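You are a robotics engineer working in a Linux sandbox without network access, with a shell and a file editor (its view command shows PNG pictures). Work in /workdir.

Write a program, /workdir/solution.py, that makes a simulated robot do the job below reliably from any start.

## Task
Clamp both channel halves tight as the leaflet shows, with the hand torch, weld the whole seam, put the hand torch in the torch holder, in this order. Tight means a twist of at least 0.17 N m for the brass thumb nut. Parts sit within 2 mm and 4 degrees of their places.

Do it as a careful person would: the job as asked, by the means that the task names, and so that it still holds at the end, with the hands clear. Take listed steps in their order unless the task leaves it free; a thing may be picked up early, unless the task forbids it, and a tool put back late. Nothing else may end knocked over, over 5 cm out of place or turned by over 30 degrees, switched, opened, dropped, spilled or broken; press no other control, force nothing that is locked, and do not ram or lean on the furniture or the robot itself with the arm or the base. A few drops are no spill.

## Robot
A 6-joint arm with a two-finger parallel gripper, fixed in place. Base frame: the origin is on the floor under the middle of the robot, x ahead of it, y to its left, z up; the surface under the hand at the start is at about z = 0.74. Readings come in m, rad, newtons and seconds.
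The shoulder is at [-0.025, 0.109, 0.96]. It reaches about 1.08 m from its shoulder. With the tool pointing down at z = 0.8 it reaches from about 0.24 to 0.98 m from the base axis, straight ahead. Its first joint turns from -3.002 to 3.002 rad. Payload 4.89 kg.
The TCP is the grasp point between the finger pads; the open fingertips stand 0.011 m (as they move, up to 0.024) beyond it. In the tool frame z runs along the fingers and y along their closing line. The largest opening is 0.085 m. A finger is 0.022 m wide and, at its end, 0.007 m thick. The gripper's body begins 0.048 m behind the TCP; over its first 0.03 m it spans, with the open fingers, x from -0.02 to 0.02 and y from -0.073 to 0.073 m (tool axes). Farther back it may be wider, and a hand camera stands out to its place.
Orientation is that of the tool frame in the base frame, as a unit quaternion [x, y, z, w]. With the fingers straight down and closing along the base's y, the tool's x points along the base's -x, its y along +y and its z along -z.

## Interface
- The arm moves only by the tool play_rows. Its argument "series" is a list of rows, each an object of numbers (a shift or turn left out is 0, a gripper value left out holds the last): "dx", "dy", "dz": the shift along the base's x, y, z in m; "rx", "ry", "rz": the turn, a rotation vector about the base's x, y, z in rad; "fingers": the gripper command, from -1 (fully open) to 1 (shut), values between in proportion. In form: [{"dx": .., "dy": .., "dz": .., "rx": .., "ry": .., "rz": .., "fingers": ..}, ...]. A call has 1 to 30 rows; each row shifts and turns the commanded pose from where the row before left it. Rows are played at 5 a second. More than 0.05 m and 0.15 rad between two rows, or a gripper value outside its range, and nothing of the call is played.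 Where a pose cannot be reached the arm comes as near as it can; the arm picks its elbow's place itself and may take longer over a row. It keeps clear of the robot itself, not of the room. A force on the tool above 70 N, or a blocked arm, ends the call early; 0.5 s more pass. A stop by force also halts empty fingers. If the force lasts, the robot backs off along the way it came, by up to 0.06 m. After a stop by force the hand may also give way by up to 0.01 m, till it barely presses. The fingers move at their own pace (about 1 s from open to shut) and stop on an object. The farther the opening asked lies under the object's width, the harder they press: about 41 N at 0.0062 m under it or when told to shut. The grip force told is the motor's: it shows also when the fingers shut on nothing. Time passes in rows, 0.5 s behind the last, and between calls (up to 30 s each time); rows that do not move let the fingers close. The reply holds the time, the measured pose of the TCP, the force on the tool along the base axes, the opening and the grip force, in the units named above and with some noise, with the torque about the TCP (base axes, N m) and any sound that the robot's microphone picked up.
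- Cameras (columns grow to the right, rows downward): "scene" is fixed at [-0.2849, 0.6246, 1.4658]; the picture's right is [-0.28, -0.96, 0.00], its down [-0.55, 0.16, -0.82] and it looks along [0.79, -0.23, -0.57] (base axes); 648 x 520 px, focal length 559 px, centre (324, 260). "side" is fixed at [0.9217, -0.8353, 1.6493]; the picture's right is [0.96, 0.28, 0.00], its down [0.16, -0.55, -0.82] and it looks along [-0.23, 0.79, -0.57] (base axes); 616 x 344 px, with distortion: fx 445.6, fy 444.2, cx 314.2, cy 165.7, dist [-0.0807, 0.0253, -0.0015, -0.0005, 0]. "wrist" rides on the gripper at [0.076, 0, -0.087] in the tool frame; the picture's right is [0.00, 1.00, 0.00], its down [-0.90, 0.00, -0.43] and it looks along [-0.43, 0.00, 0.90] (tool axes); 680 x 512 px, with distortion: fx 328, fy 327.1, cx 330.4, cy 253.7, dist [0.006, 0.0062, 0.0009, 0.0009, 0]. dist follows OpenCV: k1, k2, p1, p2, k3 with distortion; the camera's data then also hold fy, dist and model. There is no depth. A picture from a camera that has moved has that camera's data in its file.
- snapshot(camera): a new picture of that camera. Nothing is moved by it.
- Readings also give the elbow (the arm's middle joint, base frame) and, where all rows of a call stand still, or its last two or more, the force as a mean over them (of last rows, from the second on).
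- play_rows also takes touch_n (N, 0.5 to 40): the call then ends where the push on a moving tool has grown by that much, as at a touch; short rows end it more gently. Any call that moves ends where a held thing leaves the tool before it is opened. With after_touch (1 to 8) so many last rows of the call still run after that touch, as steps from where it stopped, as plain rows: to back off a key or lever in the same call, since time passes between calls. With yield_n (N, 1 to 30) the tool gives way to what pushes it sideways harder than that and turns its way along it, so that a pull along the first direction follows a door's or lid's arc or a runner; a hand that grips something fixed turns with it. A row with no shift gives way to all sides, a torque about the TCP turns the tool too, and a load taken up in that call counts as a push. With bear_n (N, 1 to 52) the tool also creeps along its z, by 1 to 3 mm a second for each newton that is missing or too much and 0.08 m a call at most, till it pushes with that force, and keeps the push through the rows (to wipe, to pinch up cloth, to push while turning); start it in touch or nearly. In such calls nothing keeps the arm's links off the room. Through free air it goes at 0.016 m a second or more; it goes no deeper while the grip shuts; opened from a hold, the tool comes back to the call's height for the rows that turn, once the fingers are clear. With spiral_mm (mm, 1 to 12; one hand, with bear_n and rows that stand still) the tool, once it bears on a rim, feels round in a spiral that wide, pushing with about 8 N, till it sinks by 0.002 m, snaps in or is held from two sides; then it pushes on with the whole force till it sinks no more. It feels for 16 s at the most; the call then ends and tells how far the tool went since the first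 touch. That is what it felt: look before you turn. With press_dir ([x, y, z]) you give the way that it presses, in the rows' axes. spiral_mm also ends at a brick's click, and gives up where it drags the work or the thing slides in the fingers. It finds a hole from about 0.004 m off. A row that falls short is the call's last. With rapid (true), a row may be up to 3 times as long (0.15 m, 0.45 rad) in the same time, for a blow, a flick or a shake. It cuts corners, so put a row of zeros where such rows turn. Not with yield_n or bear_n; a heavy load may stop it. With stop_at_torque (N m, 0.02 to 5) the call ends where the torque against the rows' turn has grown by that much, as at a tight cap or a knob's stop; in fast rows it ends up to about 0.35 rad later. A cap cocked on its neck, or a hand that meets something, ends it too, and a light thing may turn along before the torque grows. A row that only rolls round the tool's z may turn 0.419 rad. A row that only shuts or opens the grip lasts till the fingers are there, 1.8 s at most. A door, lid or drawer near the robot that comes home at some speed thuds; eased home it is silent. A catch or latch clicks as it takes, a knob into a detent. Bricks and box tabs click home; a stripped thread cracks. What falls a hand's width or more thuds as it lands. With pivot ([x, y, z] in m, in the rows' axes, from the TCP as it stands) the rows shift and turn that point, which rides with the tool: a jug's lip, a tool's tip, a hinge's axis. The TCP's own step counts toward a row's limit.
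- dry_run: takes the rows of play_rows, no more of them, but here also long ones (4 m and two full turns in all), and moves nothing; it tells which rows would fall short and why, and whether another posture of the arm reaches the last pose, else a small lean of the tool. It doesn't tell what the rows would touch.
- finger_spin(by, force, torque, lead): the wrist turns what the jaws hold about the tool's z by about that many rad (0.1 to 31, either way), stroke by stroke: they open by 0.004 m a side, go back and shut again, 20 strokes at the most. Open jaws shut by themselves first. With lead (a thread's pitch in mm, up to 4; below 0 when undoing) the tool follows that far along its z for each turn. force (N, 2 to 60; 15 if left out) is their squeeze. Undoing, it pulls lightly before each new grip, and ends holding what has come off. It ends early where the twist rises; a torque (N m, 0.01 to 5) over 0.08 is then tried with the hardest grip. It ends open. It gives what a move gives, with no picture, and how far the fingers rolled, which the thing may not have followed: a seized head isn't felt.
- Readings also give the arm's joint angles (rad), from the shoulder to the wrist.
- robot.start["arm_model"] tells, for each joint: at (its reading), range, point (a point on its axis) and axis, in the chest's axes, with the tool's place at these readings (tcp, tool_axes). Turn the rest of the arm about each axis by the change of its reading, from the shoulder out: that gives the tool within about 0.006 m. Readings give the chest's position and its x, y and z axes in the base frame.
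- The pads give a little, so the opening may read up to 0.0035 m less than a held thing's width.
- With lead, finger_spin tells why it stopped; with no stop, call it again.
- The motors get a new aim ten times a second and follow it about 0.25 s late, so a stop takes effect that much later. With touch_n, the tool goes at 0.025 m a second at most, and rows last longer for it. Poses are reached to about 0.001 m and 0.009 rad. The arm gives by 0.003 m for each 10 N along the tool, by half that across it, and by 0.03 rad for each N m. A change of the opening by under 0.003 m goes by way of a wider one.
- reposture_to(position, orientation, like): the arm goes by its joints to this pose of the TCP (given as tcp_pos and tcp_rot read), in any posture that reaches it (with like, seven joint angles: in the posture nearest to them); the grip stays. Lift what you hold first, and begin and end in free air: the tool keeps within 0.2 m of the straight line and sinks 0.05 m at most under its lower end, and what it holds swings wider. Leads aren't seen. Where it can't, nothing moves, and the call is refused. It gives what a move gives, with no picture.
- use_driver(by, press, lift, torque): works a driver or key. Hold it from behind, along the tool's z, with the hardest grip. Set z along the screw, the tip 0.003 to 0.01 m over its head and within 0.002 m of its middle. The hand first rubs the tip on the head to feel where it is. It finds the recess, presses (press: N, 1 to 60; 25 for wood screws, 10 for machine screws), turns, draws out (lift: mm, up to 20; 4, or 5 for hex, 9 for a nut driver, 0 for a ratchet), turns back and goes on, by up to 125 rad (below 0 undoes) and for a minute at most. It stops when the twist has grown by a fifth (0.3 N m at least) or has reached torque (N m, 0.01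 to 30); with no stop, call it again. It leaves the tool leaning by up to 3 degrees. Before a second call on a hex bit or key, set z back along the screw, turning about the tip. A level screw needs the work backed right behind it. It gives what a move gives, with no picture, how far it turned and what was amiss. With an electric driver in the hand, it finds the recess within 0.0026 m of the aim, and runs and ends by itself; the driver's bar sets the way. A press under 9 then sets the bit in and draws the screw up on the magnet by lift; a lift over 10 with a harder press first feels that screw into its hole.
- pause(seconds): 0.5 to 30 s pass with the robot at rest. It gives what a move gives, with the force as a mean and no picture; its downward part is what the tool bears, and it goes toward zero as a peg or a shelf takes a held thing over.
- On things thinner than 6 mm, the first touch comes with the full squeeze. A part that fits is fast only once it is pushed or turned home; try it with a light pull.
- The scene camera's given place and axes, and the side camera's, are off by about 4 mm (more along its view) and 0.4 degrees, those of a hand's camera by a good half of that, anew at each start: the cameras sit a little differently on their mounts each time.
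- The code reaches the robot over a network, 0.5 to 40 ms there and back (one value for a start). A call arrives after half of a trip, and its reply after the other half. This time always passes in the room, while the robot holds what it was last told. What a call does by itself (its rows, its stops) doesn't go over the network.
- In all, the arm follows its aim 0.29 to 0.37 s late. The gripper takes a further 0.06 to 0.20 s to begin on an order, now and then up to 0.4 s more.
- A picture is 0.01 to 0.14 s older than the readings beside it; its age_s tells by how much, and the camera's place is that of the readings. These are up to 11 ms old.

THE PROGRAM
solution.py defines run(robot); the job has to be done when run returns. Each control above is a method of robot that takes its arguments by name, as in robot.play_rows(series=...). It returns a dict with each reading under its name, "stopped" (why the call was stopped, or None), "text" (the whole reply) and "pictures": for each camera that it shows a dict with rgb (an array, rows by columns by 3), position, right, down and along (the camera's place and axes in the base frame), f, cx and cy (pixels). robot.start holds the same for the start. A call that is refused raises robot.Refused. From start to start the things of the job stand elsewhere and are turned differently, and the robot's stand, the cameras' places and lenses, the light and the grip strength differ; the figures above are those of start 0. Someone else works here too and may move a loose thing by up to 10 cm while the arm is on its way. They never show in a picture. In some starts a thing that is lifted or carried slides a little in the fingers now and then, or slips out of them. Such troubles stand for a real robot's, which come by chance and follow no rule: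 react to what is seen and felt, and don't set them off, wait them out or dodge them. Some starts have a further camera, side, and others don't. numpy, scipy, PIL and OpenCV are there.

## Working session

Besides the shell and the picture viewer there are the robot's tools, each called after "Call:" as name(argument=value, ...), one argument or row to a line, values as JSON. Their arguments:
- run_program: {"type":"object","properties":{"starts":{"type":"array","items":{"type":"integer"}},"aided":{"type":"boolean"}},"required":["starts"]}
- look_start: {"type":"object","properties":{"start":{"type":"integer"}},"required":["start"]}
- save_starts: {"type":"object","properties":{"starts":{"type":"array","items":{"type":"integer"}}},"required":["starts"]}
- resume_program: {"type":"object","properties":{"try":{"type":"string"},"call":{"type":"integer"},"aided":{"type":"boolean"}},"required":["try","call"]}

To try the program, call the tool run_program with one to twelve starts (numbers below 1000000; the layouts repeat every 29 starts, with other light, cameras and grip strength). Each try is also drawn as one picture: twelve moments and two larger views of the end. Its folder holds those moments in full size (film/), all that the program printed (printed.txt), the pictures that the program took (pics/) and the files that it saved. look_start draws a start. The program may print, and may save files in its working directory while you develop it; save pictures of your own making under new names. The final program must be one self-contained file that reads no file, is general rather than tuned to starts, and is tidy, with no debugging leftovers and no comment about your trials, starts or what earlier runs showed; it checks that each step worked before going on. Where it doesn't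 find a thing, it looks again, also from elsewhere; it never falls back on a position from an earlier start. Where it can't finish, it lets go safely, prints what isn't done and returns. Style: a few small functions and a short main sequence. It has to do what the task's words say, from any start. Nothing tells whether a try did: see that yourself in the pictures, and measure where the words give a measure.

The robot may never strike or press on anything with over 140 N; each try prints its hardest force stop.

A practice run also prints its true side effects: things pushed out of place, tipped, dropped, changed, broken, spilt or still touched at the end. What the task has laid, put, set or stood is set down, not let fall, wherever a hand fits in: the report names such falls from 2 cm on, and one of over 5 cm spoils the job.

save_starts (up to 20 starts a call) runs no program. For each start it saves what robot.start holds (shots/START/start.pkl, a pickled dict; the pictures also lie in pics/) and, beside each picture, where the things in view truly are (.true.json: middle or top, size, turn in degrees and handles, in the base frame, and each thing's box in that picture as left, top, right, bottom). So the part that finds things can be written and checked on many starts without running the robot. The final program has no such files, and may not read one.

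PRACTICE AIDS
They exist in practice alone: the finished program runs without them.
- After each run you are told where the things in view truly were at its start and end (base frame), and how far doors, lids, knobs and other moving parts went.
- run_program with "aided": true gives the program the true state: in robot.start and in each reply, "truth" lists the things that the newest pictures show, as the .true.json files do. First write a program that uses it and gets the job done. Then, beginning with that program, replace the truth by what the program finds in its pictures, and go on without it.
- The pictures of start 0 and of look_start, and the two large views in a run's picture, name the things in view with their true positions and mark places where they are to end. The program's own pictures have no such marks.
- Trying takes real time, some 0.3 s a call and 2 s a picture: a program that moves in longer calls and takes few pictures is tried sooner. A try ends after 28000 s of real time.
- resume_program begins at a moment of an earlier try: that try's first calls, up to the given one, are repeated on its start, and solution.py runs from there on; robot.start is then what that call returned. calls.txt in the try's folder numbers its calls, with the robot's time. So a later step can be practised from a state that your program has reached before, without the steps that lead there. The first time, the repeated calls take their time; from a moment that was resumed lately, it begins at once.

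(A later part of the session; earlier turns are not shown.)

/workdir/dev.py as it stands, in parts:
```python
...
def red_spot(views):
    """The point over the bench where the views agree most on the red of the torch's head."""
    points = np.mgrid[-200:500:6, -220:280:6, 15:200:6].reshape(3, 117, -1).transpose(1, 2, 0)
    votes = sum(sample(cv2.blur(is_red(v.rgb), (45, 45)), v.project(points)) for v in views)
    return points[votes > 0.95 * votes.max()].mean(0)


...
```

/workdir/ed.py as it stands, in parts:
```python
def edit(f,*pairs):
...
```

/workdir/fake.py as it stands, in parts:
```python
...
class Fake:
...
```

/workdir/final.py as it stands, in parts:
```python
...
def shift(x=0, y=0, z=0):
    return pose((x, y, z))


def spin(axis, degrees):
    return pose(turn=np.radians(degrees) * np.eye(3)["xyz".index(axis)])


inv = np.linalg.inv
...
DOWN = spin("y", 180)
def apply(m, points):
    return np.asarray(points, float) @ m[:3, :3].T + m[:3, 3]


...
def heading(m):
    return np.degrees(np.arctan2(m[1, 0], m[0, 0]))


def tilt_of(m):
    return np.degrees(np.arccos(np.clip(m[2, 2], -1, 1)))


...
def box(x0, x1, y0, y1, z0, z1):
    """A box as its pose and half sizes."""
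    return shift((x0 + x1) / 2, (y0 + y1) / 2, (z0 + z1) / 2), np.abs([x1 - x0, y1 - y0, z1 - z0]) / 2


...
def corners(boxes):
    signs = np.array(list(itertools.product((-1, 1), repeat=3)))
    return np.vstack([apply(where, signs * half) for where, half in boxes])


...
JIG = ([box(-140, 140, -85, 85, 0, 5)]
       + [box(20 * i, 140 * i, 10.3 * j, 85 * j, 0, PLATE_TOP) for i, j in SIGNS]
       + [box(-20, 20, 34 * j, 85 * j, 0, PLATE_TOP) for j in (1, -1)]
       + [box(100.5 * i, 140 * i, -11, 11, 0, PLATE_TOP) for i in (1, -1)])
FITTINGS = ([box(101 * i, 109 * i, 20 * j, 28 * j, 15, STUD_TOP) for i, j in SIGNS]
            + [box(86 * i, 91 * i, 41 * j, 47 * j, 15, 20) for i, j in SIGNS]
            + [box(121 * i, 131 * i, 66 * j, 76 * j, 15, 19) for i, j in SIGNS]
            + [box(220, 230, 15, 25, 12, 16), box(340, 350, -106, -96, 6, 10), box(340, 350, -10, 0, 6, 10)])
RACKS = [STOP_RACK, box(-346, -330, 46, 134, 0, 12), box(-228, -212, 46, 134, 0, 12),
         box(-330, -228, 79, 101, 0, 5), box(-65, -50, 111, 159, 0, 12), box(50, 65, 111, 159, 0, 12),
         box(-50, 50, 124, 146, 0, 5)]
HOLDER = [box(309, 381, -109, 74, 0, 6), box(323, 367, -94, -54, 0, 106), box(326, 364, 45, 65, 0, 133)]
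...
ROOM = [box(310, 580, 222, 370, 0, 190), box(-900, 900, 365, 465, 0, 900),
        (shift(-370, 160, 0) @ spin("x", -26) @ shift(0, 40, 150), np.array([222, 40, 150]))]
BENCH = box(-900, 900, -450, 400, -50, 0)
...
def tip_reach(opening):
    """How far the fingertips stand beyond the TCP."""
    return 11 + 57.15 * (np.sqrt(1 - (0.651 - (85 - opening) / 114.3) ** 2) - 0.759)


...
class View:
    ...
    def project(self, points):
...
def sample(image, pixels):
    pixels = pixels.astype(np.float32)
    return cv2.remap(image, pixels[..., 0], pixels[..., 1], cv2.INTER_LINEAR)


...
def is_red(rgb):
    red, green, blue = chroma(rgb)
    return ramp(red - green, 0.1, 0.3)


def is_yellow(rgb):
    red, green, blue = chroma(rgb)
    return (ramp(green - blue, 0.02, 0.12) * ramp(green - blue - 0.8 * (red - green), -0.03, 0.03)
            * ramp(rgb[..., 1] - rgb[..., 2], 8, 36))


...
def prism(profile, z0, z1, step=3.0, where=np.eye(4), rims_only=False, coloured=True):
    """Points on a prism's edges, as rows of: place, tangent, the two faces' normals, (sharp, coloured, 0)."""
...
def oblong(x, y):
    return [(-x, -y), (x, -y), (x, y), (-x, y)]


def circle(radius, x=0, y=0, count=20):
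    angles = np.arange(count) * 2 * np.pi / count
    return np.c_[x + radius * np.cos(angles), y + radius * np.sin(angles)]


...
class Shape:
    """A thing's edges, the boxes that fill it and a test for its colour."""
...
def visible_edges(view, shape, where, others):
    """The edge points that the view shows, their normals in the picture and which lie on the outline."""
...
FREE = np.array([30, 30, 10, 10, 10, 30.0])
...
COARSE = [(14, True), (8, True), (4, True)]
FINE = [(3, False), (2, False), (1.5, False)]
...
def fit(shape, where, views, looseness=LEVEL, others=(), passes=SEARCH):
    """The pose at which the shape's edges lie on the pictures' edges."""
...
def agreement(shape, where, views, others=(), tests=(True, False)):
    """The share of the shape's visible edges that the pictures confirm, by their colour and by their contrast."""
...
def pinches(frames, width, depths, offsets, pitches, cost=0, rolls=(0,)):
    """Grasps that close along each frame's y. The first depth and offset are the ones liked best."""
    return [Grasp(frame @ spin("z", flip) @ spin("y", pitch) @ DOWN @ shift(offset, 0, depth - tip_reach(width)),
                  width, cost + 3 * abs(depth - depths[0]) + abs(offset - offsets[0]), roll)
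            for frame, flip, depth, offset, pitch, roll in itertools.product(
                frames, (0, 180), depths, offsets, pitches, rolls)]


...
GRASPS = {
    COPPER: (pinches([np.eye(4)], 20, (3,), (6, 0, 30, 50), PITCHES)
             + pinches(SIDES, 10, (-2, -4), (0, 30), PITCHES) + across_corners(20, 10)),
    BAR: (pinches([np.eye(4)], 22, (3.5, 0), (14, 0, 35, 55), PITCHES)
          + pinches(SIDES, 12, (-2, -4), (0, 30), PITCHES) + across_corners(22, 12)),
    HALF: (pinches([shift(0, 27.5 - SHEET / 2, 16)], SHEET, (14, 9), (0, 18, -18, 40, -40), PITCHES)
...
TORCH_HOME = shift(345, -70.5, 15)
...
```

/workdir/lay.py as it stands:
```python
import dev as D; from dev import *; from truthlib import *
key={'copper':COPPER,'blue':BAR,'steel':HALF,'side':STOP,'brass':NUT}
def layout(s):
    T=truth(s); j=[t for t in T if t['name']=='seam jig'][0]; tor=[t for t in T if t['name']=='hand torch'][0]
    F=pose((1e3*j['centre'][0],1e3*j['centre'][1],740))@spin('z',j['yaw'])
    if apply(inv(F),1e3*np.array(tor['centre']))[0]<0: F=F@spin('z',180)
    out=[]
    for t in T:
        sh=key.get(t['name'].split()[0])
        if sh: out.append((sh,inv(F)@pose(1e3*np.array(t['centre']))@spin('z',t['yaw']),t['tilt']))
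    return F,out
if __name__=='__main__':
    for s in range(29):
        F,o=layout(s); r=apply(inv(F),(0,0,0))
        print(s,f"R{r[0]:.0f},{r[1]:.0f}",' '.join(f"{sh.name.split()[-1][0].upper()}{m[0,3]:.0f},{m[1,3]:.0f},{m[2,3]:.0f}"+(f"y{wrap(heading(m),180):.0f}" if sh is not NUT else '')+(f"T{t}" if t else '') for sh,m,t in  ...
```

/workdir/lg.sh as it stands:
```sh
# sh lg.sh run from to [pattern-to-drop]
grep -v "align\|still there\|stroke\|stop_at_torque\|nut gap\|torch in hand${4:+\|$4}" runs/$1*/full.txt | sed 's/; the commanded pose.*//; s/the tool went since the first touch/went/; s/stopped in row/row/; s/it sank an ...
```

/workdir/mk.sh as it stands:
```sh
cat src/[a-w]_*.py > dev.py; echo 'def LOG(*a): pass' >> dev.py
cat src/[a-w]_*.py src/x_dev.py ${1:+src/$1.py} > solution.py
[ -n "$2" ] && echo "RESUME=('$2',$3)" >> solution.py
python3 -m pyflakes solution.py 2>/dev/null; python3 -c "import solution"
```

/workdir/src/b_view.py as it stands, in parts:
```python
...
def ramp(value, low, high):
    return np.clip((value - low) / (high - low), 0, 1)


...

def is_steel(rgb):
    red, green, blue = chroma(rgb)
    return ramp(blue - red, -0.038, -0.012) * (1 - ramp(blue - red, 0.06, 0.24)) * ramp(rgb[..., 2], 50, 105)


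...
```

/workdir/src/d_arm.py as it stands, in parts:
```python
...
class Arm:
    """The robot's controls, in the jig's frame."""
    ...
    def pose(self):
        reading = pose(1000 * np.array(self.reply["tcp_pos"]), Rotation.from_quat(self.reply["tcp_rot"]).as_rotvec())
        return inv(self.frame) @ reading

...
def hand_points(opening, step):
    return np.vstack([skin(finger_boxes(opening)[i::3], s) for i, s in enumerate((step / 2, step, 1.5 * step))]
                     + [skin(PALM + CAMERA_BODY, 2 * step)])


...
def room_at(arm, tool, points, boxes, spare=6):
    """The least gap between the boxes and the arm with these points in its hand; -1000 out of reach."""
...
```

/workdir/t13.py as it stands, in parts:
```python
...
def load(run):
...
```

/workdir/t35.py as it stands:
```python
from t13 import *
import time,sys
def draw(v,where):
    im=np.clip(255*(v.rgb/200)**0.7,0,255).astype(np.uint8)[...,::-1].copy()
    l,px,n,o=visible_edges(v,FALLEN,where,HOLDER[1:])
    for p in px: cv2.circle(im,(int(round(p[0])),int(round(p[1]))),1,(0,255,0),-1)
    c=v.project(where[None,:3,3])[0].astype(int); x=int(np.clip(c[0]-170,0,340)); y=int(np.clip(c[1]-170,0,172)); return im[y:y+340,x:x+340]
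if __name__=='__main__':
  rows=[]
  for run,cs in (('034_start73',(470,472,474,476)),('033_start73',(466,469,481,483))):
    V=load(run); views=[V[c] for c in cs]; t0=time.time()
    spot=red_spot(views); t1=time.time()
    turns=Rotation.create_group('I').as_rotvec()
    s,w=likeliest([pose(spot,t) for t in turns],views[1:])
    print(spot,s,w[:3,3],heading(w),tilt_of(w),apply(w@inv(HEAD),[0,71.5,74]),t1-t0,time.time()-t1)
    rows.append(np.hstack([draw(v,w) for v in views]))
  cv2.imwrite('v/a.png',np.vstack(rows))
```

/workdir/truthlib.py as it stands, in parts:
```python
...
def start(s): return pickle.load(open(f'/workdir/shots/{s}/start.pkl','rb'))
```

```bash
cd /workdir && cat t13.py show.py; ls runs/034_start73 runs/034_start73/pics | head -40; python3 - <<'EOF'
import pickle
st=pickle.load(open('shots/0/start.pkl','rb'))
print(st['arm_model'])
EOF
cat shots/0/pics/*scene.true.json | python3 -c "
import json,sys
t=json.load(sys.stdin)
for x in (t if isinstance(t,list) else t.get('things',t)):
    if 'torch' in str(x): print(x)"; cat runs/034_start73/printed.txt | head; sh lg.sh 034_start73 455 480
```

```text
from dev import *
from lay import layout
import pickle,glob
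np.set_printoptions(precision=3,suppress=True,linewidth=200)
def load(run):
    d=pickle.load(open(glob.glob(f'runs/{run}*')[0]+'/log.pkl','rb')); V={}
    for i,L in enumerate(d['log']):
        p=dict(L['pic']); p['rgb']=cv2.imdecode(p['png'],1) if 'png' in p else p['rgb']
        v=View(p,L['tool'],d.get('lens',LENS),L['opening']).place(d['frame'],d['mount']); v.truth=L.get('truth'); v.frame=d['frame']; V[L['tag'][0] if isinstance(L.get('tag'),tuple) else i]=v
    vs=list(V.values())
    if 'lens' not in d and len(vs)>5 and int(run[:3]) in (5,6,7,16,19):
        fr,mo=calibrate(vs[:6],d['frame'],np.zeros(6),SEARCH+FINE[-1:]); tint=white_balance(vs[:6])
        for v in vs: v.place(fr,mo); v.frame=fr; v.mount=mo; v.gain=v.gain*tint
    elif 'lens' in d:
        for v in vs: v.mount=d['mount']
        if len(vs)>5 and min(V)<5:
            tint=white_balance(vs[:6])
            for v in vs: v.gain=v.gain*tint
    return V
if __name__=='__main__':
  for run in ('005_start13','005_start2','006_start1','006_start20','006_start23','006_start24','006_start25','006_start9','007_start14','016_start39'):
    try: V=list(load(run).values())[:14]
    except Exception as e: print(run,e); continue
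    F,o=layout(int(run.split('start')[1])%29); halves=[m for sh,m,t in o if sh is HALF]
    g=np.array([(x,y,0) for x in range(-75,76,5) for y in range(-20,21,4)],float)
    res=[]
    for pts in (np.vstack([g*(1.6,.5,1)+(0,j*58,15) for j in(1,-1)]),np.vstack([apply(m,g*(1,.6,1)+(0,0,-13)) for m in halves])):
        c=np.vstack([sample(v.rgb*v.gain,v.project(pts)[None])[0][v.sees(pts)] for v in V]); r,gr,b=chroma(c)
        res+=['b-r',np.percentile(b-r,(5,50,95)),'g',np.percentile(c[:,1],(5,50,95)).round(),'st',round(float(is_steel(c).mean()),2)]
    print(run,*res)
import sys,glob,pickle,cv2,numpy as np
run=glob.glob(f'runs/{sys.argv[1]}*')[0]; d=pickle.load(open(run+'/log.pkl','rb')); want=[int(a) for a in sys.argv[3:]]
ims=[]
for L in d['log']:
    if L['tag'][0] in want:
        im=cv2.imdecode(L['pic']['png'],1)[:,:,::-1].copy(); cv2.putText(im,str(L['tag']),(4,20),0,0.7,(0,255,255),2); ims.append(im)
cols=int(sys.argv[2])
while len(ims)%cols: ims.append(0*ims[0])
M=np.vstack([np.hstack(ims[i:i+cols]) for i in range(0,len(ims),cols)]); k=min(1,1400/M.shape[1])
cv2.imwrite('v/a.png',cv2.resize(M,None,fx=k,fy=k,interpolation=cv2.INTER_AREA))
print([L['tag'][0] for L in d['log']])
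runs/034_start73:
calls.txt
film
film.png
full.txt
log.pkl
pics
printed.txt
solution.py
states.pkl
times.pkl

runs/034_start73/pics:
509_wrist.json
509_wrist.png
511_wrist.json
511_wrist.png
518_wrist.json
518_wrist.png
520_wrist.json
520_wrist.png
524_wrist.json
524_wrist.png
526_wrist.json
526_wrist.png
528_wrist.json
528_wrist.png
530_wrist.json
530_wrist.png
532_wrist.json
532_wrist.png
534_wrist.json
534_wrist.png
{'at': [0.66043, 0.2522, 0.0, 1.54113, 1.79333, 1.5708, 0.66078], 'range': [[-2.96706, 2.96706], [-1.65806, 1.95477], [0.0, 0.0], [0.03491, 2.86234], [-1.15192, 4.76475], [-2.96706, 2.96706], [-3.05433, 3.05433]], 'point': [[0.06, 0.0, 0.0], [-0.0247, 0.109, 0.0], [-0.0247, 0.109, 0.0], [0.1395, 0.0706, 0.4116], [0.4414, 0.3052, 0.3251], [0.3635, 0.4055, 0.3251], [0.4424, 0.4668, 0.2251]], 'axis': [[0.0, 0.0, 1.0], [-0.6135, 0.7897, 0.0], [0.0, 0.0, 0.0], [-0.6135, 0.7897, 0.0], [0.6135, -0.7897, 0.0], [-0.7897, -0.6135, 0.0], [-0.0001, 0.0001, -1.0]], 'slides': [False, False, False, False, False, False, False], 'tcp': [0.4424, 0.4668, 0.083], 'tool_axes': [[-1.0, 0.0002, 0.0001], [0.0002, 1.0, 0.0001], [-0.0001, 0.0001, -1.0]]}
{'name': 'hand torch', 'centre': [0.856, 0.085, 0.829], 'size': [0.036, 0.182, 0.148], 'yaw': -45.0, 'tilt': 0, 'foot_top_z': [0.755, 0.903], 'box': [374, 149, 449, 187]}
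{'name': 'torch holder', 'top': [0.841, 0.071, 0.747], 'size': [0.072, 0.19], 'yaw': -45.0}
[{'name': 'hand torch', 'centre': [0.75, 0.192, 0.829], 'size': [0.036, 0.182, 0.148], 'yaw': -45.0, 'tilt': 0, 'foot_top_z': [0.755, 0.903]}, {'name': 'hand torch cable', 'centre': [0.815, 0.438, 0.773], 'corners': [[0.732, 0.543, 0.744], [0.815, 0.257, 0.883], [0.919, 0.431, 0.775], [0.808, 0.567, 0.744]], 'top_z': 0.884}] 241.99284999999995 99.97960000000002 424.9915786912507 391.9449959616006 134.02455999999998
dropped 470
[457] torch home [-0.22 -0.21 0. 0. 0. -0.07] 0.97
[462] at grasp [ 0.65 -0.65 1.15 0.37 -0.12 0.02] [-0.14 0.28 0.4 ]
[463] gripped 36.10 [-0.11 -0.18 0.24]
[464] offsets [ 1.72 -4.32 1.5 -0.96 -1.44]
[468] > {} t 1074.70 F [-0.1, -0.2, 0.5] M [-0.03, 0.01, -0.03] w 0.06 | heard: thud
```

```bash
cd /workdir && python3 - <<'EOF'
from t13 import *
V=load('034_start73'); print(list(V))
ims=[]
for c in (472,474,478,480):
    if c in V:
        v=V[c]; im=np.clip(255*(v.rgb/200)**0.7,0,255).astype(np.uint8)[...,::-1]; ims.append(im)
while len(ims)<4: ims.append(ims[0]*0)
cv2.imwrite('v/a.png',np.vstack([np.hstack(ims[:2]),np.hstack(ims[2:])]))
EOF
```

```text
[457, 464, 466, 470, 472, 474, 476, 478, 480]
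```

View /workdir/v/a.png

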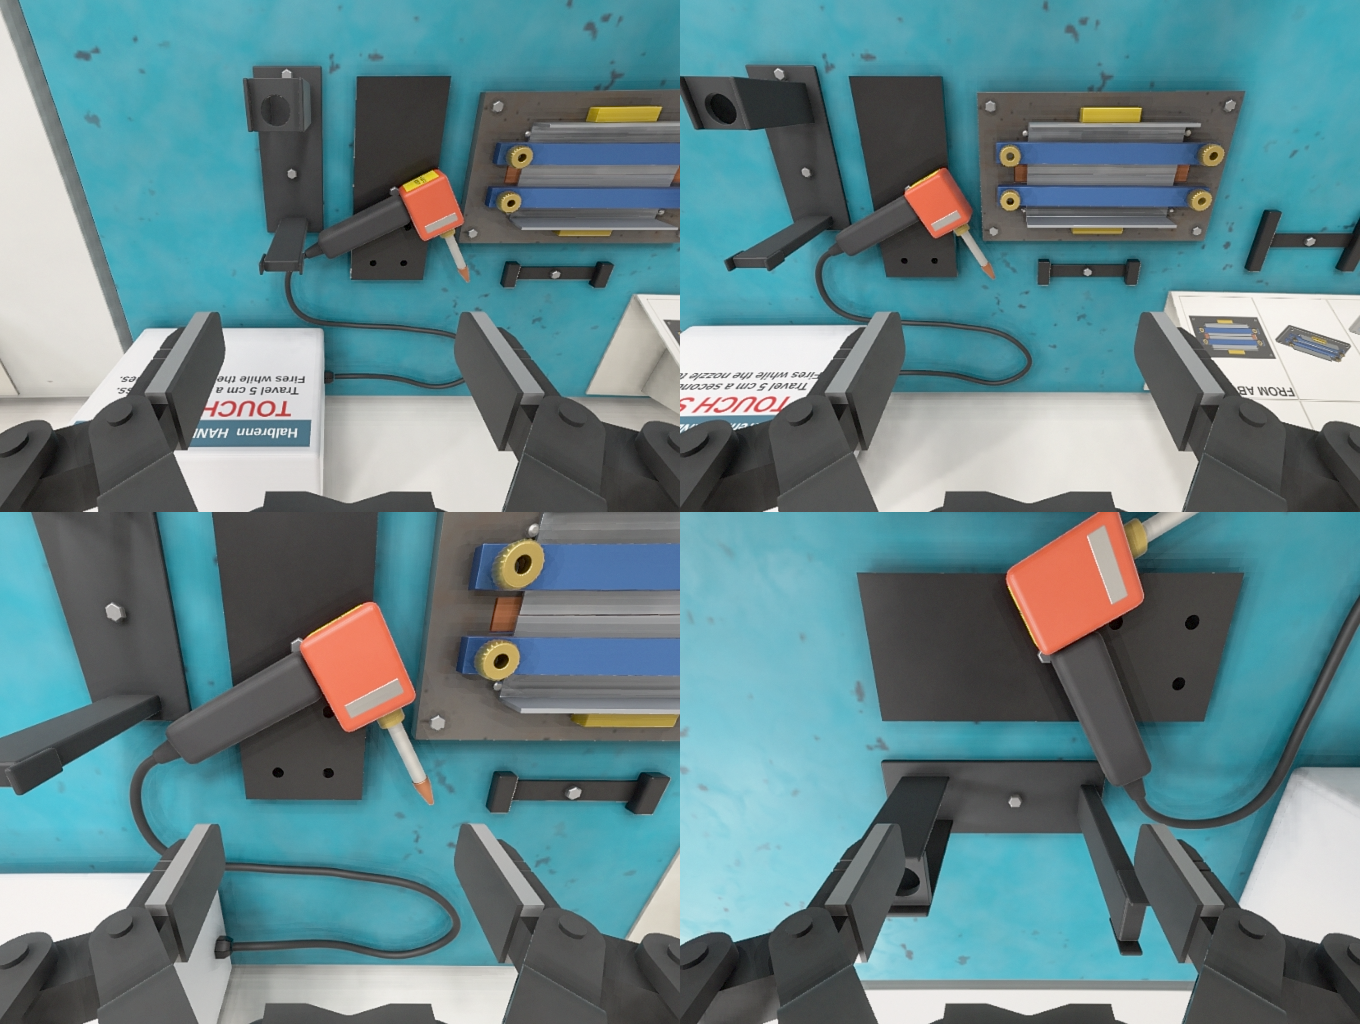

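```bash
cd /workdir && sh mk.sh && cat > t36.py <<'EOF'
from fake import *
boxes=JIG+FITTINGS+RACKS+HOLDER+ROOM+[box(-120,120,-70,70,0,48)]
def hold(side,lean,flip,y=62):
    # closing along torch z, approach along -side*x, leaned about z
    f=shift(0,y,126)@spin('y',90*side)@spin('z',90)
    return f@spin('z',flip)@spin('y',lean)@DOWN@shift(0,0,9-tip_reach(32))
for s in range(29):
    r=Fake(start(s)); arm=Arm(r); F,o=layout(s); arm.frame=F
    line=f'{s:2d} {apply(inv(F),arm.root)[:2].round()} '
    for side in (1,-1):
        ok={}
        for lean in range(-60,61,10):
            for flip in (0,180):
                h=hold(side,lean,flip); t=TORCH_HOME@h
                g=min(room_at(arm,shift(z=z)@t,hand_points(50,8),boxes+[BENCH],3) for z in (5,60,110))
                if g>0: ok.setdefault(round(np.degrees(np.arctan2(t[1,2],t[0,2]))%360),[]).append(flip)
        line+=f' | side {side}: '+' '.join(f'{a}{"*"*len(f)}' for a,f in sorted(ok.items()))
    print(line)
EOF
python3 t36.py
```

```text
 0 [-158. -623.]  | side 1:  | side -1: 
 1 [-158. -623.]  | side 1:  | side -1: 
 2 [-150. -605.]  | side 1:  | side -1: 
 3 [-107. -622.]  | side 1: 140** | side -1: 
 4 [-200. -655.]  | side 1:  | side -1: 
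 5 [ -50. -705.]  | side 1:  | side -1: 
 6 [ -58. -622.]  | side 1: 140** 150** | side -1: 
 7 [ -57. -672.]  | side 1:  | side -1: 
 8 [  -0. -755.]  | side 1:  | side -1: 
 9 [ -57. -623.]  | side 1: 140** 150** | side -1: 
10 [-100. -655.]  | side 1: 140** | side -1: 
11 [ -58. -723.]  | side 1:  | side -1: 
12 [-250. -605.]  | side 1:  | side -1: 
13 [-150. -605.]  | side 1:  | side -1: 
14 [ -58. -622.]  | side 1: 140** 150** | side -1: 
15 [  -8. -623.]  | side 1: 140** 150** 160** | side -1: 
16 [-108. -673.]  | side 1:  | side -1: 
17 [ 150. -605.]  | side 1: 150** 160** 170** 180** 190** 200** | side -1: 310** 320** 330**
18 [-100. -705.]  | side 1:  | side -1: 
19 [-100. -705.]  | side 1:  | side -1: 
20 [-100. -605.]  | side 1: 140** | side -1: 
21 [ -57. -672.]  | side 1:  | side -1: 
22 [ -50. -705.]  | side 1:  | side -1: 
23 [ -57. -673.]  | side 1:  | side -1: 
24 [-108. -673.]  | side 1:  | side -1: 
25 [-107. -622.]  | side 1: 140** | side -1: 
26 [-150. -705.]  | side 1:  | side -1: 
27 [ -58. -622.]  | side 1: 140** 150** | side -1: 
28 [-158. -623.]  | side 1:  | side -1: 
```

```bash
cd /workdir && cat > t36.py <<'EOF'
from fake import *
boxes=JIG+FITTINGS+RACKS+HOLDER+ROOM+[box(-120,120,-70,70,0,48)]
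def hold(pitch,flip):
    return shift(np.sign(pitch)*10,5.5,95)@spin('z',flip)@spin('y',pitch*(1 if flip==0 else -1))@DOWN@shift(0,0,8-tip_reach(50))
for s in range(29):
    r=Fake(start(s)); arm=Arm(r); F,o=layout(s); arm.frame=F
    line=f'{s:2d} {apply(inv(F),arm.root)[:2].round()} '
    ok={}
    for pitch in (-50,-45,-38,-30,20,25,30,38,45,50):
        for flip in (0,180):
            h=hold(pitch,flip); t=TORCH_HOME@h
            g=min(room_at(arm,shift(z=z)@t,hand_points(60,8),boxes+[BENCH],1) for z in (25,60,100))
            if g>0: ok.setdefault(pitch,[]).append(flip)
    print(line,' '.join(f'{a}{"*"*len(f)}' for a,f in sorted(ok.items())))
EOF
python3 t36.py; grep -h "touch \|torch down\|pass " runs/031_start6*/full.txt | head -5; grep -h "torch in hand" runs/03*/full.txt | head -20; grep -h -A12 "offsets" runs/031_start68/full.txt | cut -c1-250; tail -30 runs/031_start68/calls.txt | cut -c1-150
```

```text
 0 [-158. -623.]  -50** -45** -38** -30** 20** 25** 30**
 1 [-158. -623.]  -50** -45** -38** -30** 20** 25** 30**
 2 [-150. -605.]  -50** -45** -38** -30** 20** 25** 30** 38**
 3 [-107. -622.]  -50** -45** -38** -30** 20** 25** 30** 38** 45** 50**
 4 [-200. -655.]  -50** -45** -38** -30** 20**
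 5 [ -50. -705.]  -50** -45** -38** -30** 20** 25** 30** 38** 45**
 6 [ -58. -622.]  -50** -45** -38** -30** 20** 25** 30** 38** 45** 50**
 7 [ -57. -672.]  -50** -45** -38** -30** 20** 25** 30** 38** 45** 50**
 8 [  -0. -755.]  -50** -45** -38** -30** 20** 25** 30** 38** 45**
 9 [ -57. -623.]  -50** -45** -38** -30** 20** 25** 30** 38** 45** 50**
10 [-100. -655.]  -50** -45** -38** -30** 20** 25** 30** 38** 45**
11 [ -58. -723.]  -50** -45** -38** -30** 20** 25** 30** 38**
12 [-250. -605.]  -50** -45** -38** -30** 20**
13 [-150. -605.]  -50** -45** -38** -30** 20** 25** 30** 38**
14 [ -58. -622.]  -50** -45** -38** -30** 20** 25** 30** 38** 45** 50**
15 [  -8. -623.]  -50** -45** -38** -30** 20** 25** 30** 38** 45** 50**
16 [-108. -673.]  -50** -45** -38** -30** 20** 25** 30** 38**
17 [ 150. -605.]  -50** -45** -38** -30** 20** 25** 30** 38** 45** 50**
18 [-100. -705.]  -50** -45** -38** -30** 20** 25** 30**
19 [-100. -705.]  -50** -45** -38** -30** 20** 25** 30**
20 [-100. -605.]  -50** -45** -38** -30** 20** 25** 30** 38** 45** 50**
21 [ -57. -672.]  -50** -45** -38** -30** 20** 25** 30** 38** 45** 50**
22 [ -50. -705.]  -50** -45** -38** -30** 20** 25** 30** 38** 45**
23 [ -57. -673.]  -50** -45** -38** -30** 20** 25** 30** 38** 45** 50**
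24 [-108. -673.]  -50** -45** -38** -30** 20** 25** 30** 38**
25 [-107. -622.]  -50** -45** -38** -30** 20** 25** 30** 38** 45** 50**
26 [-150. -705.]  -50** -45** -38** -30** 20**
27 [ -58. -622.]  -50** -45** -38** -30** 20** 25** 30** 38** 45** 50**
28 [-158. -623.]  -50** -45** -38** -30** 20** 25** 30**
[397] touch [83.41  0.27 18.32] [ 0.8 -1.9 -2.6]
[398] pass [-85.35  -1.06  18.36] [ 2.5 -1.   2.8]
[412] torch down [ 0.15 -0.03  0.07 -0.08 -0.04 -0.25] [-0.3 -0.3 -2.9]
[409] torch in hand [ 0.31 -0.   -0.03 -0.02 -0.12  0.  ]
[412] torch in hand [-0.   -0.75  0.01 -0.32 -0.    0.  ]
[419] torch in hand [-0.05 -0.2  -0.01 -0.08  0.02  0.  ]
[421] torch in hand [ 0.47  0.81 -0.03  0.32 -0.18 -0.  ]
[424] torch in hand [-0.55  0.28 -0.02  0.1   0.19  0.  ]
[403] torch in hand [ 1.46 -0.76 -0.58 -0.85 -0.7   0.  ]
[406] torch in hand [ 0.4  -0.65 -0.36 -0.59 -0.18 -0.  ]
[414] torch in hand [-0.1  -0.27 -0.23 -0.32  0.03  0.  ]
[416] torch in hand [ 0.4   0.73 -0.19  0.15 -0.15  0.  ]
[419] torch in hand [-0.29 -0.07 -0.12 -0.13  0.11  0.  ]
[418] torch in hand [ 0.22 -0.33  0.   -0.15 -0.08  0.  ]
[421] torch in hand [-0.3  -1.22  0.01 -0.51  0.11 -0.  ]
[428] torch in hand [ 0.04  0.28 -0.16  0.09 -0.04 -0.  ]
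[430] torch in hand [ 0.55  0.58 -0.03  0.21 -0.21  0.  ]
[433] torch in hand [ -0.37 -14.25   2.64  -6.44   0.23  -0.01]
[435] torch in hand [-0.46 -0.92 -0.17 -0.67  0.18 -0.  ]
[491] torch in hand [-0.13  0.55 -0.    0.23  0.05  0.  ]
[494] torch in hand [-0.27 -1.07  0.05 -0.42  0.1  -0.  ]
[503] torch in hand [ 0.07 -0.28 -0.01 -0.14 -0.02  0.  ]
[505] torch in hand [-0.03  0.66 -0.02  0.27  0.   -0.  ]
[388] offsets [ 0.35 -4.53  1.31 -1.2  -1.45]
[390] torch in hand [ 0.08 -0.25 -0.   -0.1  -0.04  0.  ]
[393] torch in hand [-0.25 -0.46  0.   -0.19  0.1   0.  ]
[394] align [ 1.29  0.46  0.13  0.16  0.08 -0.25]
[395] align [ 0.69  0.16  0.43 -0.07  0.38  0.04]
[396] align [-0.01  0.46 -0.47 -0.07  0.38  0.04]
[397]   > play_rows {'touch_n': 2} t 867.10 F [-1.9, -0.8, -2.6] M [-0.09, -0.09, -0.23] w 0.04 | stopped in row 8: the force on the tool changed by as much as was asked; the commanded pose now lies on the row's line, as far along as the tool got
[397] touch [83.41  0.27 18.32] [ 0.8 -1.9 -2.6]
[398]   > play_rows {'bear_n': 5, 'press_dir': [0, 0, -1]} t 873.80 F [-1.0, -2.5, 2.8] M [-0.35, 0.15, -0.1] w 0.04 | 
[398] pass [-85.35  -1.06  18.36] [ 2.5 -1.   2.8]
[401] torch in hand [-0.11  0.14 -0.13  0.12  0.03 -0.  ]
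[401] bare []
[401] == checkpoint put the torch in its holder cpu 75.91 wall 1123.74 sim 877.00
387 852.4 s play_rows
388 852.4 s snapshot
389 854.7 s play_rows
390 854.7 s snapshot
391 858.4 s play_rows
392 860.4 s play_rows
393 860.4 s snapshot
394 863.1 s play_rows
395 864.1 s play_rows
396 865.1 s play_rows
397 867.1 s play_rows
398 873.8 s play_rows
399 875.0 s play_rows
400 877.0 s play_rows
401 877.0 s snapshot
402 879.1 s play_rows
403 879.1 s snapshot
404 882.8 s play_rows
405 884.0 s play_rows
406 884.0 s snapshot
407 888.5 s play_rows
408 889.5 s play_rows
409 890.6 s play_rows
410 891.6 s play_rows
411 892.6 s play_rows
412 895.0 s play_rows
413 896.2 s play_rows
414 898.3 s play_rows
415 898.3 s snapshot
416 899.4 s play_rows
```

```bash
cd /workdir && cat > t37.py <<'EOF'
from t35 import *
V=load('033_start73'); print(list(V))
views=[V[c] for c in (466,469,481,483)]
print(red_spot(views))
cv2.imwrite('v/a.png',np.vstack([np.hstack([np.clip(255*(v.rgb/200)**0.7,0,255).astype(np.uint8)[...,::-1] for v in vs]) for vs in (views[:2],views[2:])]))
for v in views: print(v.eye)
EOF
python3 t37.py
```

```text
[457, 461, 463, 466, 469, 473, 477, 481, 483]
[302.267  17.6   140.733]
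[ 344.528 -158.844  351.663]
[ 347.692 -181.222  262.043]
[262.493 -60.665 328.422]
[264.501 -58.311 327.599]
```

View /workdir/v/a.png

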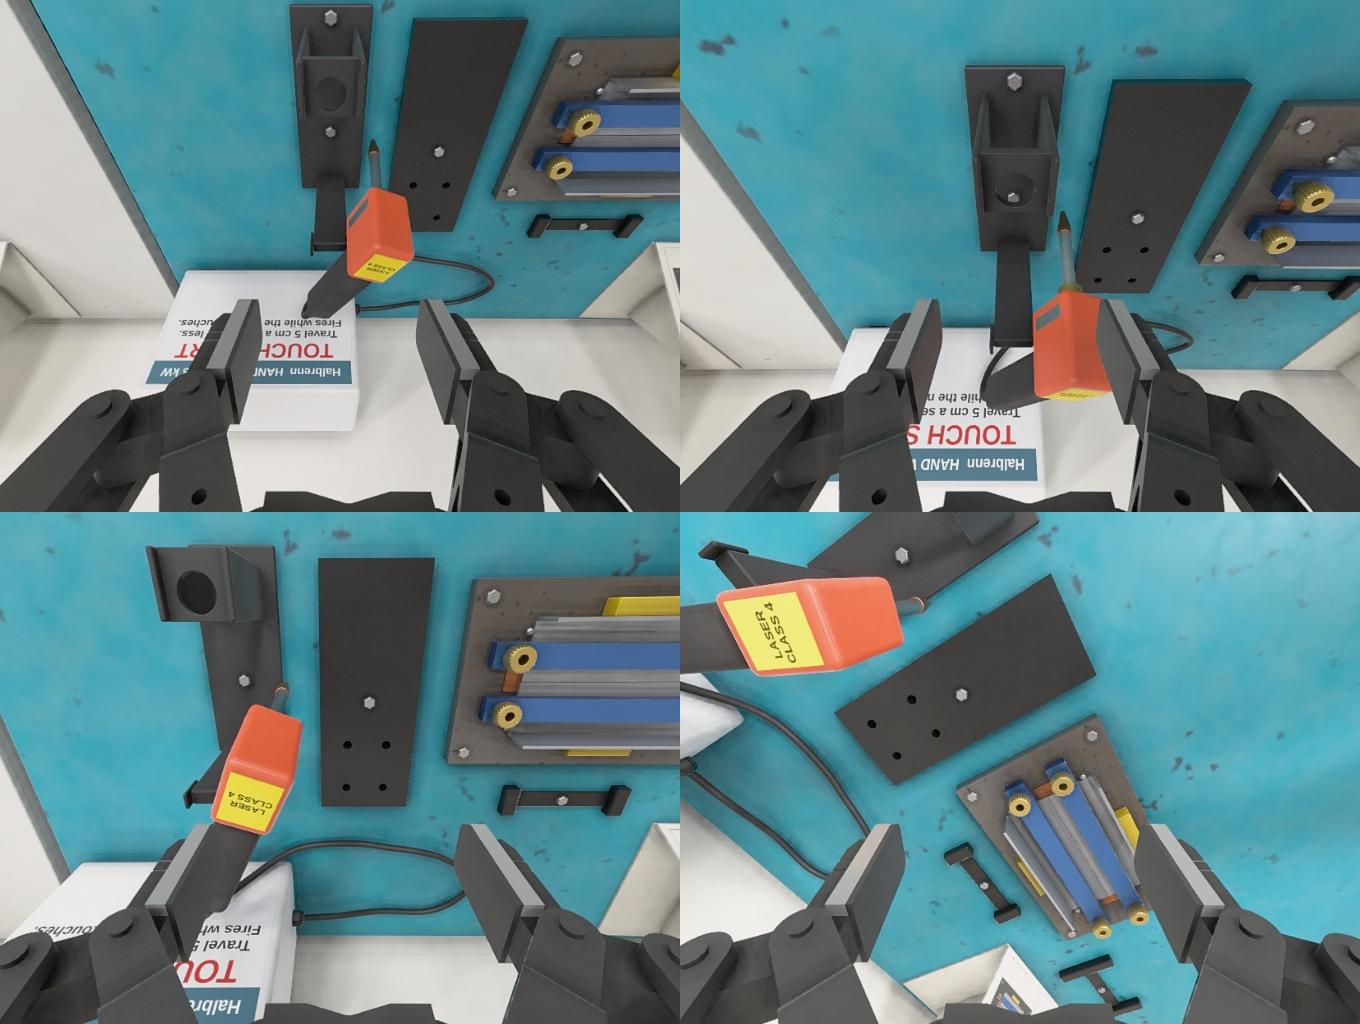

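```bash
cd /workdir && cp -r src src_bak2 && cat ed.py && git --version; cat > src/j_x_fallen.py <<'EOF'


# ---------------------------------------------------------------- a torch that has slipped out

HEAD_HOME = TORCH_HOME @ shift(0, 5.5, 118)
FALLEN = Shape("torch", [prism(oblong(17.3, 24.3), -29.3, 29.3, 2),
                         prism(circle(5, 0, -5.5), -96, -40, 1.5, coloured=False),
                         prism(oblong(13, 55), -7.3, 23.3, where=shift(y=80), coloured=False)],
               [box(-17.3, 17.3, -24.3, 24.3, -29.3, 29.3), box(-3.5, 3.5, -9, -2, -118, -29),
                box(-13, 13, 25, 135, -7.3, 23.3)], lambda rgb: np.maximum(is_red(rgb), is_yellow(rgb)))
GRASPS[FALLEN] = (pinches([shift(0, 8, 4) @ spin("z", 90)], 36, (12, 2), (0, 10, -10), range(-180, 180, 15))
                  + pinches([shift(z=-22)], 50, (8,), (0, 12, -12, 15, -15), range(-180, 180, 5))
                  + pinches([shift(0, 50, 8) @ spin("x", 90)], 31, (9, 4), (0,), range(-180, 180, 15)))
TORCH_CLUTTER = [box(-300, 560, -300, 220, 0, 175)]


def red_spot(views):
    """The point over the bench where the views agree most on the red of the torch's head."""
    points = np.mgrid[-200:500:5, -240:260:5, 15:170:5].reshape(3, 140, -1).transpose(1, 2, 0)
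    votes = sum(sample(cv2.GaussianBlur(is_red(v.rgb), (0, 0), 16), v.project(points)) for v in views)
    return points[votes > 0.97 * votes.max()].mean(0)


def fit_torch(guesses, views):
    """The agreement and pose of the torch, fitted from the best of these guesses."""
    rough = [fit(FALLEN, guess, views, FREE, HOLDER[1:], COARSE) for guess in guesses]
    rough.sort(key=lambda where: -agreement(FALLEN, where, views, HOLDER[1:]))
    fine = [fit(FALLEN, where, views, FREE, HOLDER[1:], [(8, False), (5, False)] + FINE) for where in rough[:8]]
    return max(((agreement(FALLEN, where, views, HOLDER[1:]), where) for where in fine), key=lambda t: t[0])


def torch_pose(views):
    """Try the torch in all attitudes round its head, then in those that the head alone does not tell apart."""
    _, where = fit_torch([pose(red_spot(views), turn) for turn in Rotation.create_group("O").as_rotvec()], views)
    return fit_torch([where @ pose(turn=turn) for turn in Rotation.create_group("O").as_rotvec()], views)
EOF
sh mk.sh; cat > t35.py <<'EOF'
from t13 import *
import time,sys
def draw(v,where):
    im=np.clip(255*(v.rgb/200)**0.7,0,255).astype(np.uint8)[...,::-1].copy()
    l,px,n,o=visible_edges(v,FALLEN,where,HOLDER[1:])
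    for p in px: cv2.circle(im,(int(round(p[0])),int(round(p[1]))),1,(0,255,0),-1)
    c=v.project(where[None,:3,3])[0].astype(int); x=int(np.clip(c[0]-170,0,340)); y=int(np.clip(c[1]-170,0,172)); return im[y:y+340,x:x+340]
if __name__=='__main__':
  rows=[]
  for run,cs in (('034_start73',(470,472,474,476)),('033_start73',(466,469,481,483))):
    V=load(run); views=[V[c] for c in cs]; t0=time.time()
    spot=red_spot(views); t1=time.time()
    s,w=torch_pose(views[1:])
    print(spot,s,w[:3,3],heading(w),tilt_of(w),apply(w,[0,66,-44]),t1-t0,time.time()-t1)
    rows.append(np.hstack([draw(v,w) for v in views]))
  cv2.imwrite('v/a.png',np.vstack(rows))
EOF
sed -i 's/    _, where = fit_torch(\[pose(red_spot(views), turn) for turn in Rotation.create_group("O").as_rotvec()\], views)/    spot, turns = red_spot(views), Rotation.create_group("O").as_rotvec()\n    _, where = fit_torch([pose(spot, turn) for turn in turns], views)/; s/for turn in Rotation.create_group("O").as_rotvec()\], views)/for turn in turns], views)/' src/j_x_fallen.py; sh mk.sh; python3 t35.py
```

```text
def edit(f,*pairs):
    s=open('src/'+f).read()
    for a,b in pairs:
        if isinstance(a,tuple):
            i=s.index(a[0]); j=s.index(a[1],i) if a[1] else len(s); s=s[:i]+b+s[j:]
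        else:
            assert s.count(a)==1,(f,a,s.count(a)); s=s.replace(a,b)
    open('src/'+f,'w').write(s)
[189.643  27.024  36.429] 0.7158594362451179 [187.795  28.715  31.608] -153.27109090974298 90.07412156130817 [225.03   98.684  28.466] 0.19164037704467773 9.988523721694946
[302.576  16.97  143.333] 0.4741247687601447 [304.837  22.798 147.003] 156.4798127658314 175.6772198173389 [328.     84.377 191.315] 0.12150001525878906 9.643826723098755bash: git: command not found
```

View /workdir/v/a.png

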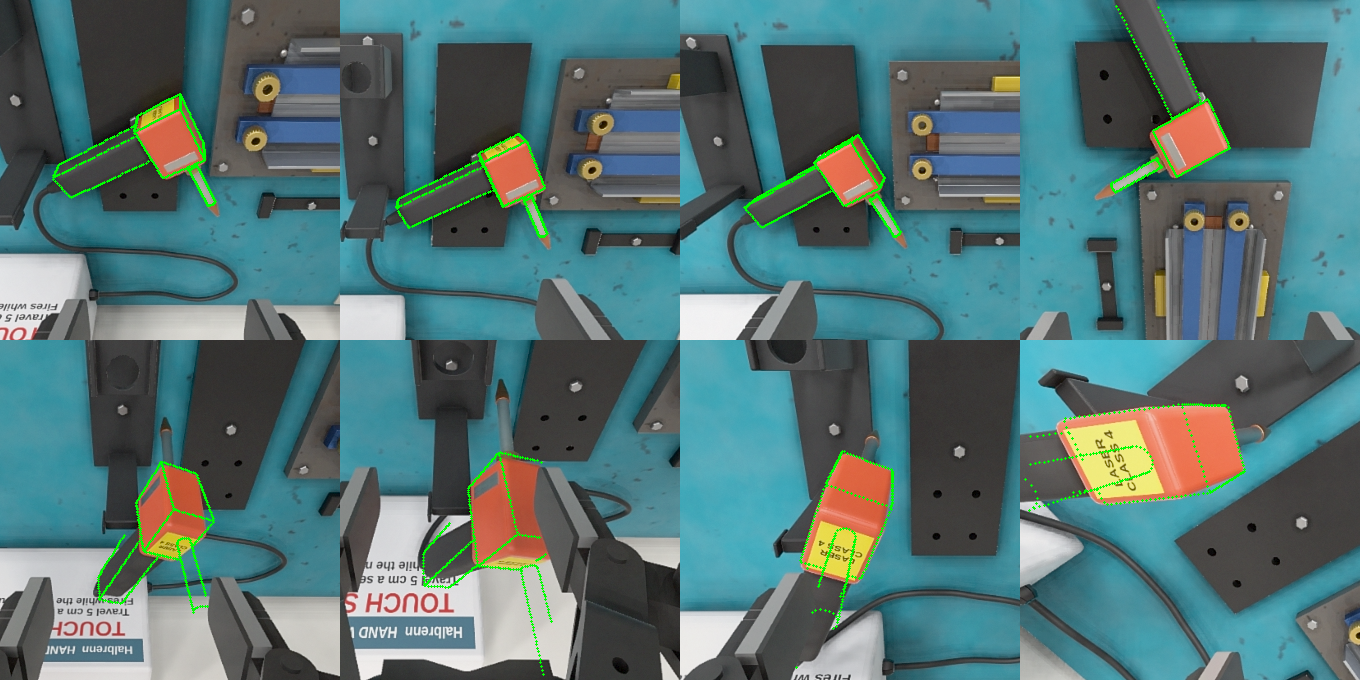

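```bash
cd /workdir && cat > t37.py <<'EOF'
from t35 import *
V=load('033_start73')
views=[V[c] for c in (466,469,481,483)]
rows=[]
w=shift(304.8,22.8,147)@spin('z',-24)@spin('x',-12)
for vs in (views,views[1:]):
    s,w2=fit_torch([w],vs); print(s,w2[:3,3],heading(w2),tilt_of(w2),apply(w2,[0,66,-44]),[agreement(FALLEN,w2,vs,HOLDER[1:],(t,)) for t in (True,False)])
    rows.append(np.hstack([draw(v,w2) for v in views]))
t0=time.time()
spot=red_spot(views); s,w=fit_torch([pose(spot,t) for t in Rotation.create_group('I').as_rotvec()],views); print(s,w[:3,3],heading(w),tilt_of(w),time.time()-t0)
rows.append(np.hstack([draw(v,w) for v in views]))
cv2.imwrite('v/a.png',np.vstack(rows))
EOF
python3 t37.py
```

```text
0.7218895294368676 [305.733  25.674 148.09 ] -22.167855186883212 11.54601236993143 [330.499  76.583  92.531] [np.float64(0.8402502473933163), np.float64(0.6202015343967482)]
0.7472738486961251 [305.654  25.534 148.527] -22.18561157587895 11.476775077424001 [330.452  76.504  93.036] [np.float64(0.8481128585247325), np.float64(0.6584244058231489)]
0.4317465078772677 [306.312  33.913 129.42 ] -15.86172566528526 54.50103199159194 12.301075220108032
```

View /workdir/v/a.png

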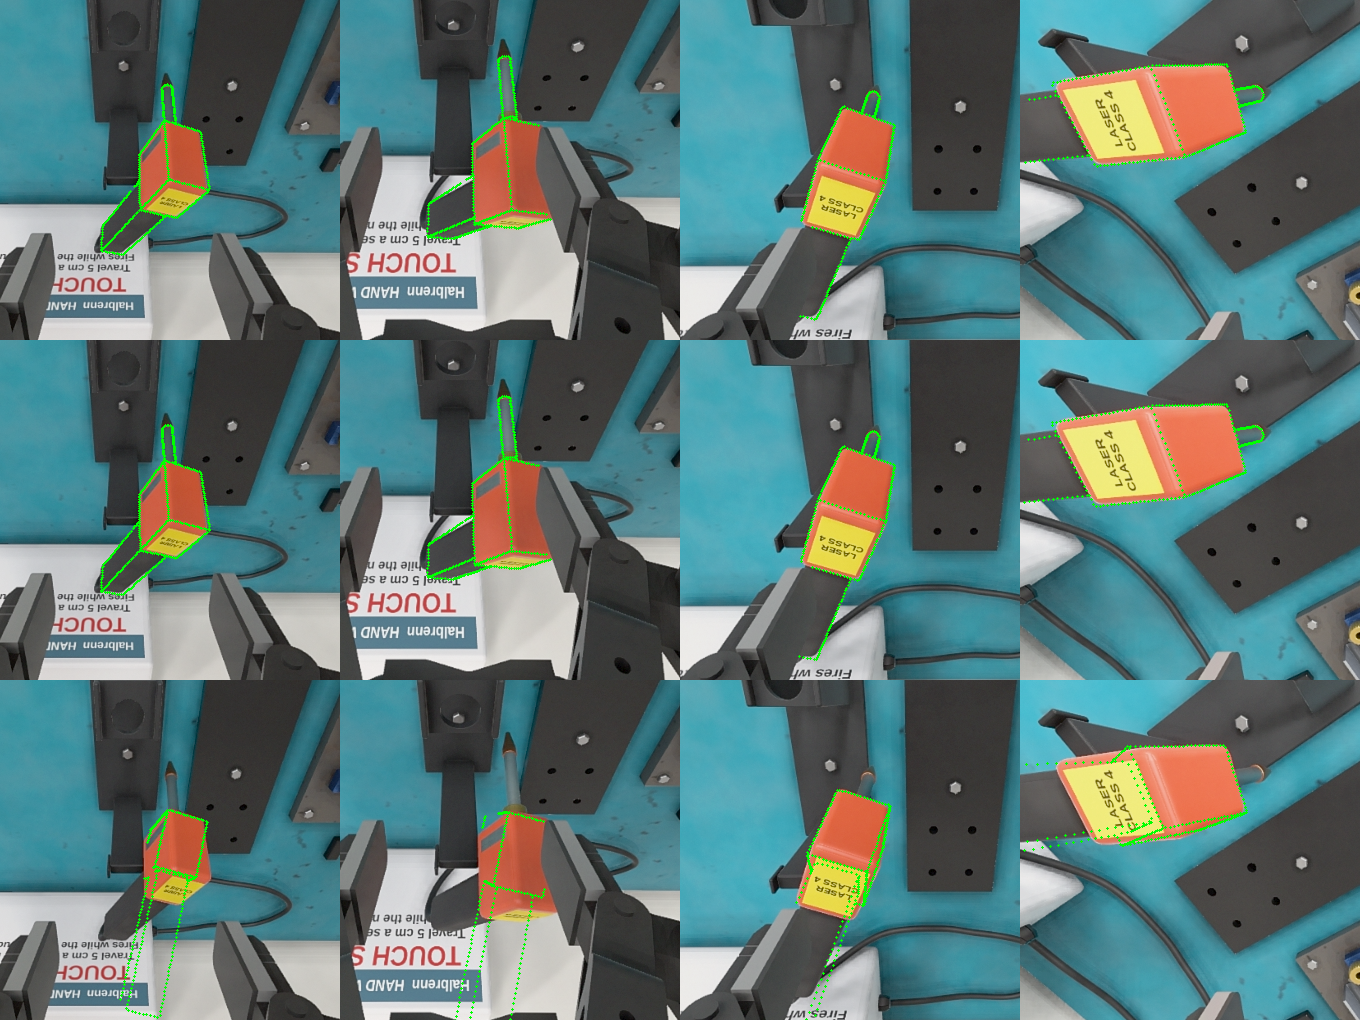

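```bash
cd /workdir && cat > /tmp/e.py <<'EOF'
from ed import edit
edit('b_view.py',('''def is_steel(rgb):''','''def is_red_or_yellow(rgb):
    return np.maximum(is_red(rgb), is_yellow(rgb))


def is_dark(rgb):
    return 1 - ramp(rgb.max(-1), 70, 110)


def is_steel(rgb):'''))
edit('j_x_fallen.py',
('lambda rgb: np.maximum(is_red(rgb), is_yellow(rgb)))','is_red_or_yellow)'),
(('def fit_torch',None),'''def attitudes(views):
    """The poses round the red spot that best put the torch's head, label, collar and handle on their colours."""
    spot, turns = red_spot(views), Rotation.random(20000, random_state=0)
    votes = 0
    for view, (colour, marks) in itertools.product(views, FALLEN_MARKS):
        pixels = view.project(spot + np.einsum("tij,mj->tmi", turns.as_matrix(), marks))
        votes += sample(cv2.blur(colour(view.rgb * view.gain), (9, 9)), pixels).mean(1)
    return [pose(spot, turns[i].as_rotvec()) for i in np.argsort(-votes)[:40]]


def fit_torch(guesses, views):
    """The agreement and pose of the torch, fitted from the best of these guesses."""
    tried = [fit(FALLEN, guess, views, FREE, HOLDER[1:], COARSE + [(6, False)] + FINE) for guess in guesses]
    return max(((agreement(FALLEN, where, views, HOLDER[1:]), where) for where in tried), key=lambda t: t[0])
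'''),
('''TORCH_CLUTTER''','''FALLEN_MARKS = [(is_red_or_yellow, corners([box(-15, 15, -22, 22, -27, 27)])),
                (is_yellow, [(0, 0, 30), (0, -5.5, -35)]), (is_dark, [(0, y, 8) for y in (45, 70, 95, 120)])]
TORCH_CLUTTER'''))
EOF
PYTHONPATH=. python3 /tmp/e.py; sh mk.sh; sed -i 's/s,w=torch_pose(views\[1:\])/A=attitudes(views[1:]); s,w=fit_torch(A,views[1:]); print([int(np.degrees(norm(turn_of(inv(w)@a)))) for a in A])/' t35.py; python3 t35.py
```

```text
[44, 30, 6, 42, 11, 40, 122, 35, 49, 39, 37, 111, 37, 34, 40, 125, 13, 44, 14, 38, 154, 116, 27, 21, 13, 39, 34, 130, 131, 13, 26, 131, 148, 127, 116, 120, 46, 152, 122, 57]
[189.643  27.024  36.429] 0.7232280686684927 [187.687  28.852  32.363] -139.6042625785303 89.3518277379225 [224.978  98.75   28.41 ] 0.13668560981750488 10.459515571594238
[41, 41, 38, 47, 50, 175, 17, 18, 175, 18, 43, 173, 48, 21, 38, 169, 137, 176, 138, 18, 104, 171, 175, 137, 170, 176, 171, 46, 23, 178, 169, 144, 141, 136, 104, 111, 142, 173, 177, 126]
[302.576  16.97  143.333] 0.5068506637902193 [305.969  25.869 147.922] -22.57339142097602 172.24710563803572 [279.513 -28.577 199.183] 0.12230682373046875 10.54876184463501
```

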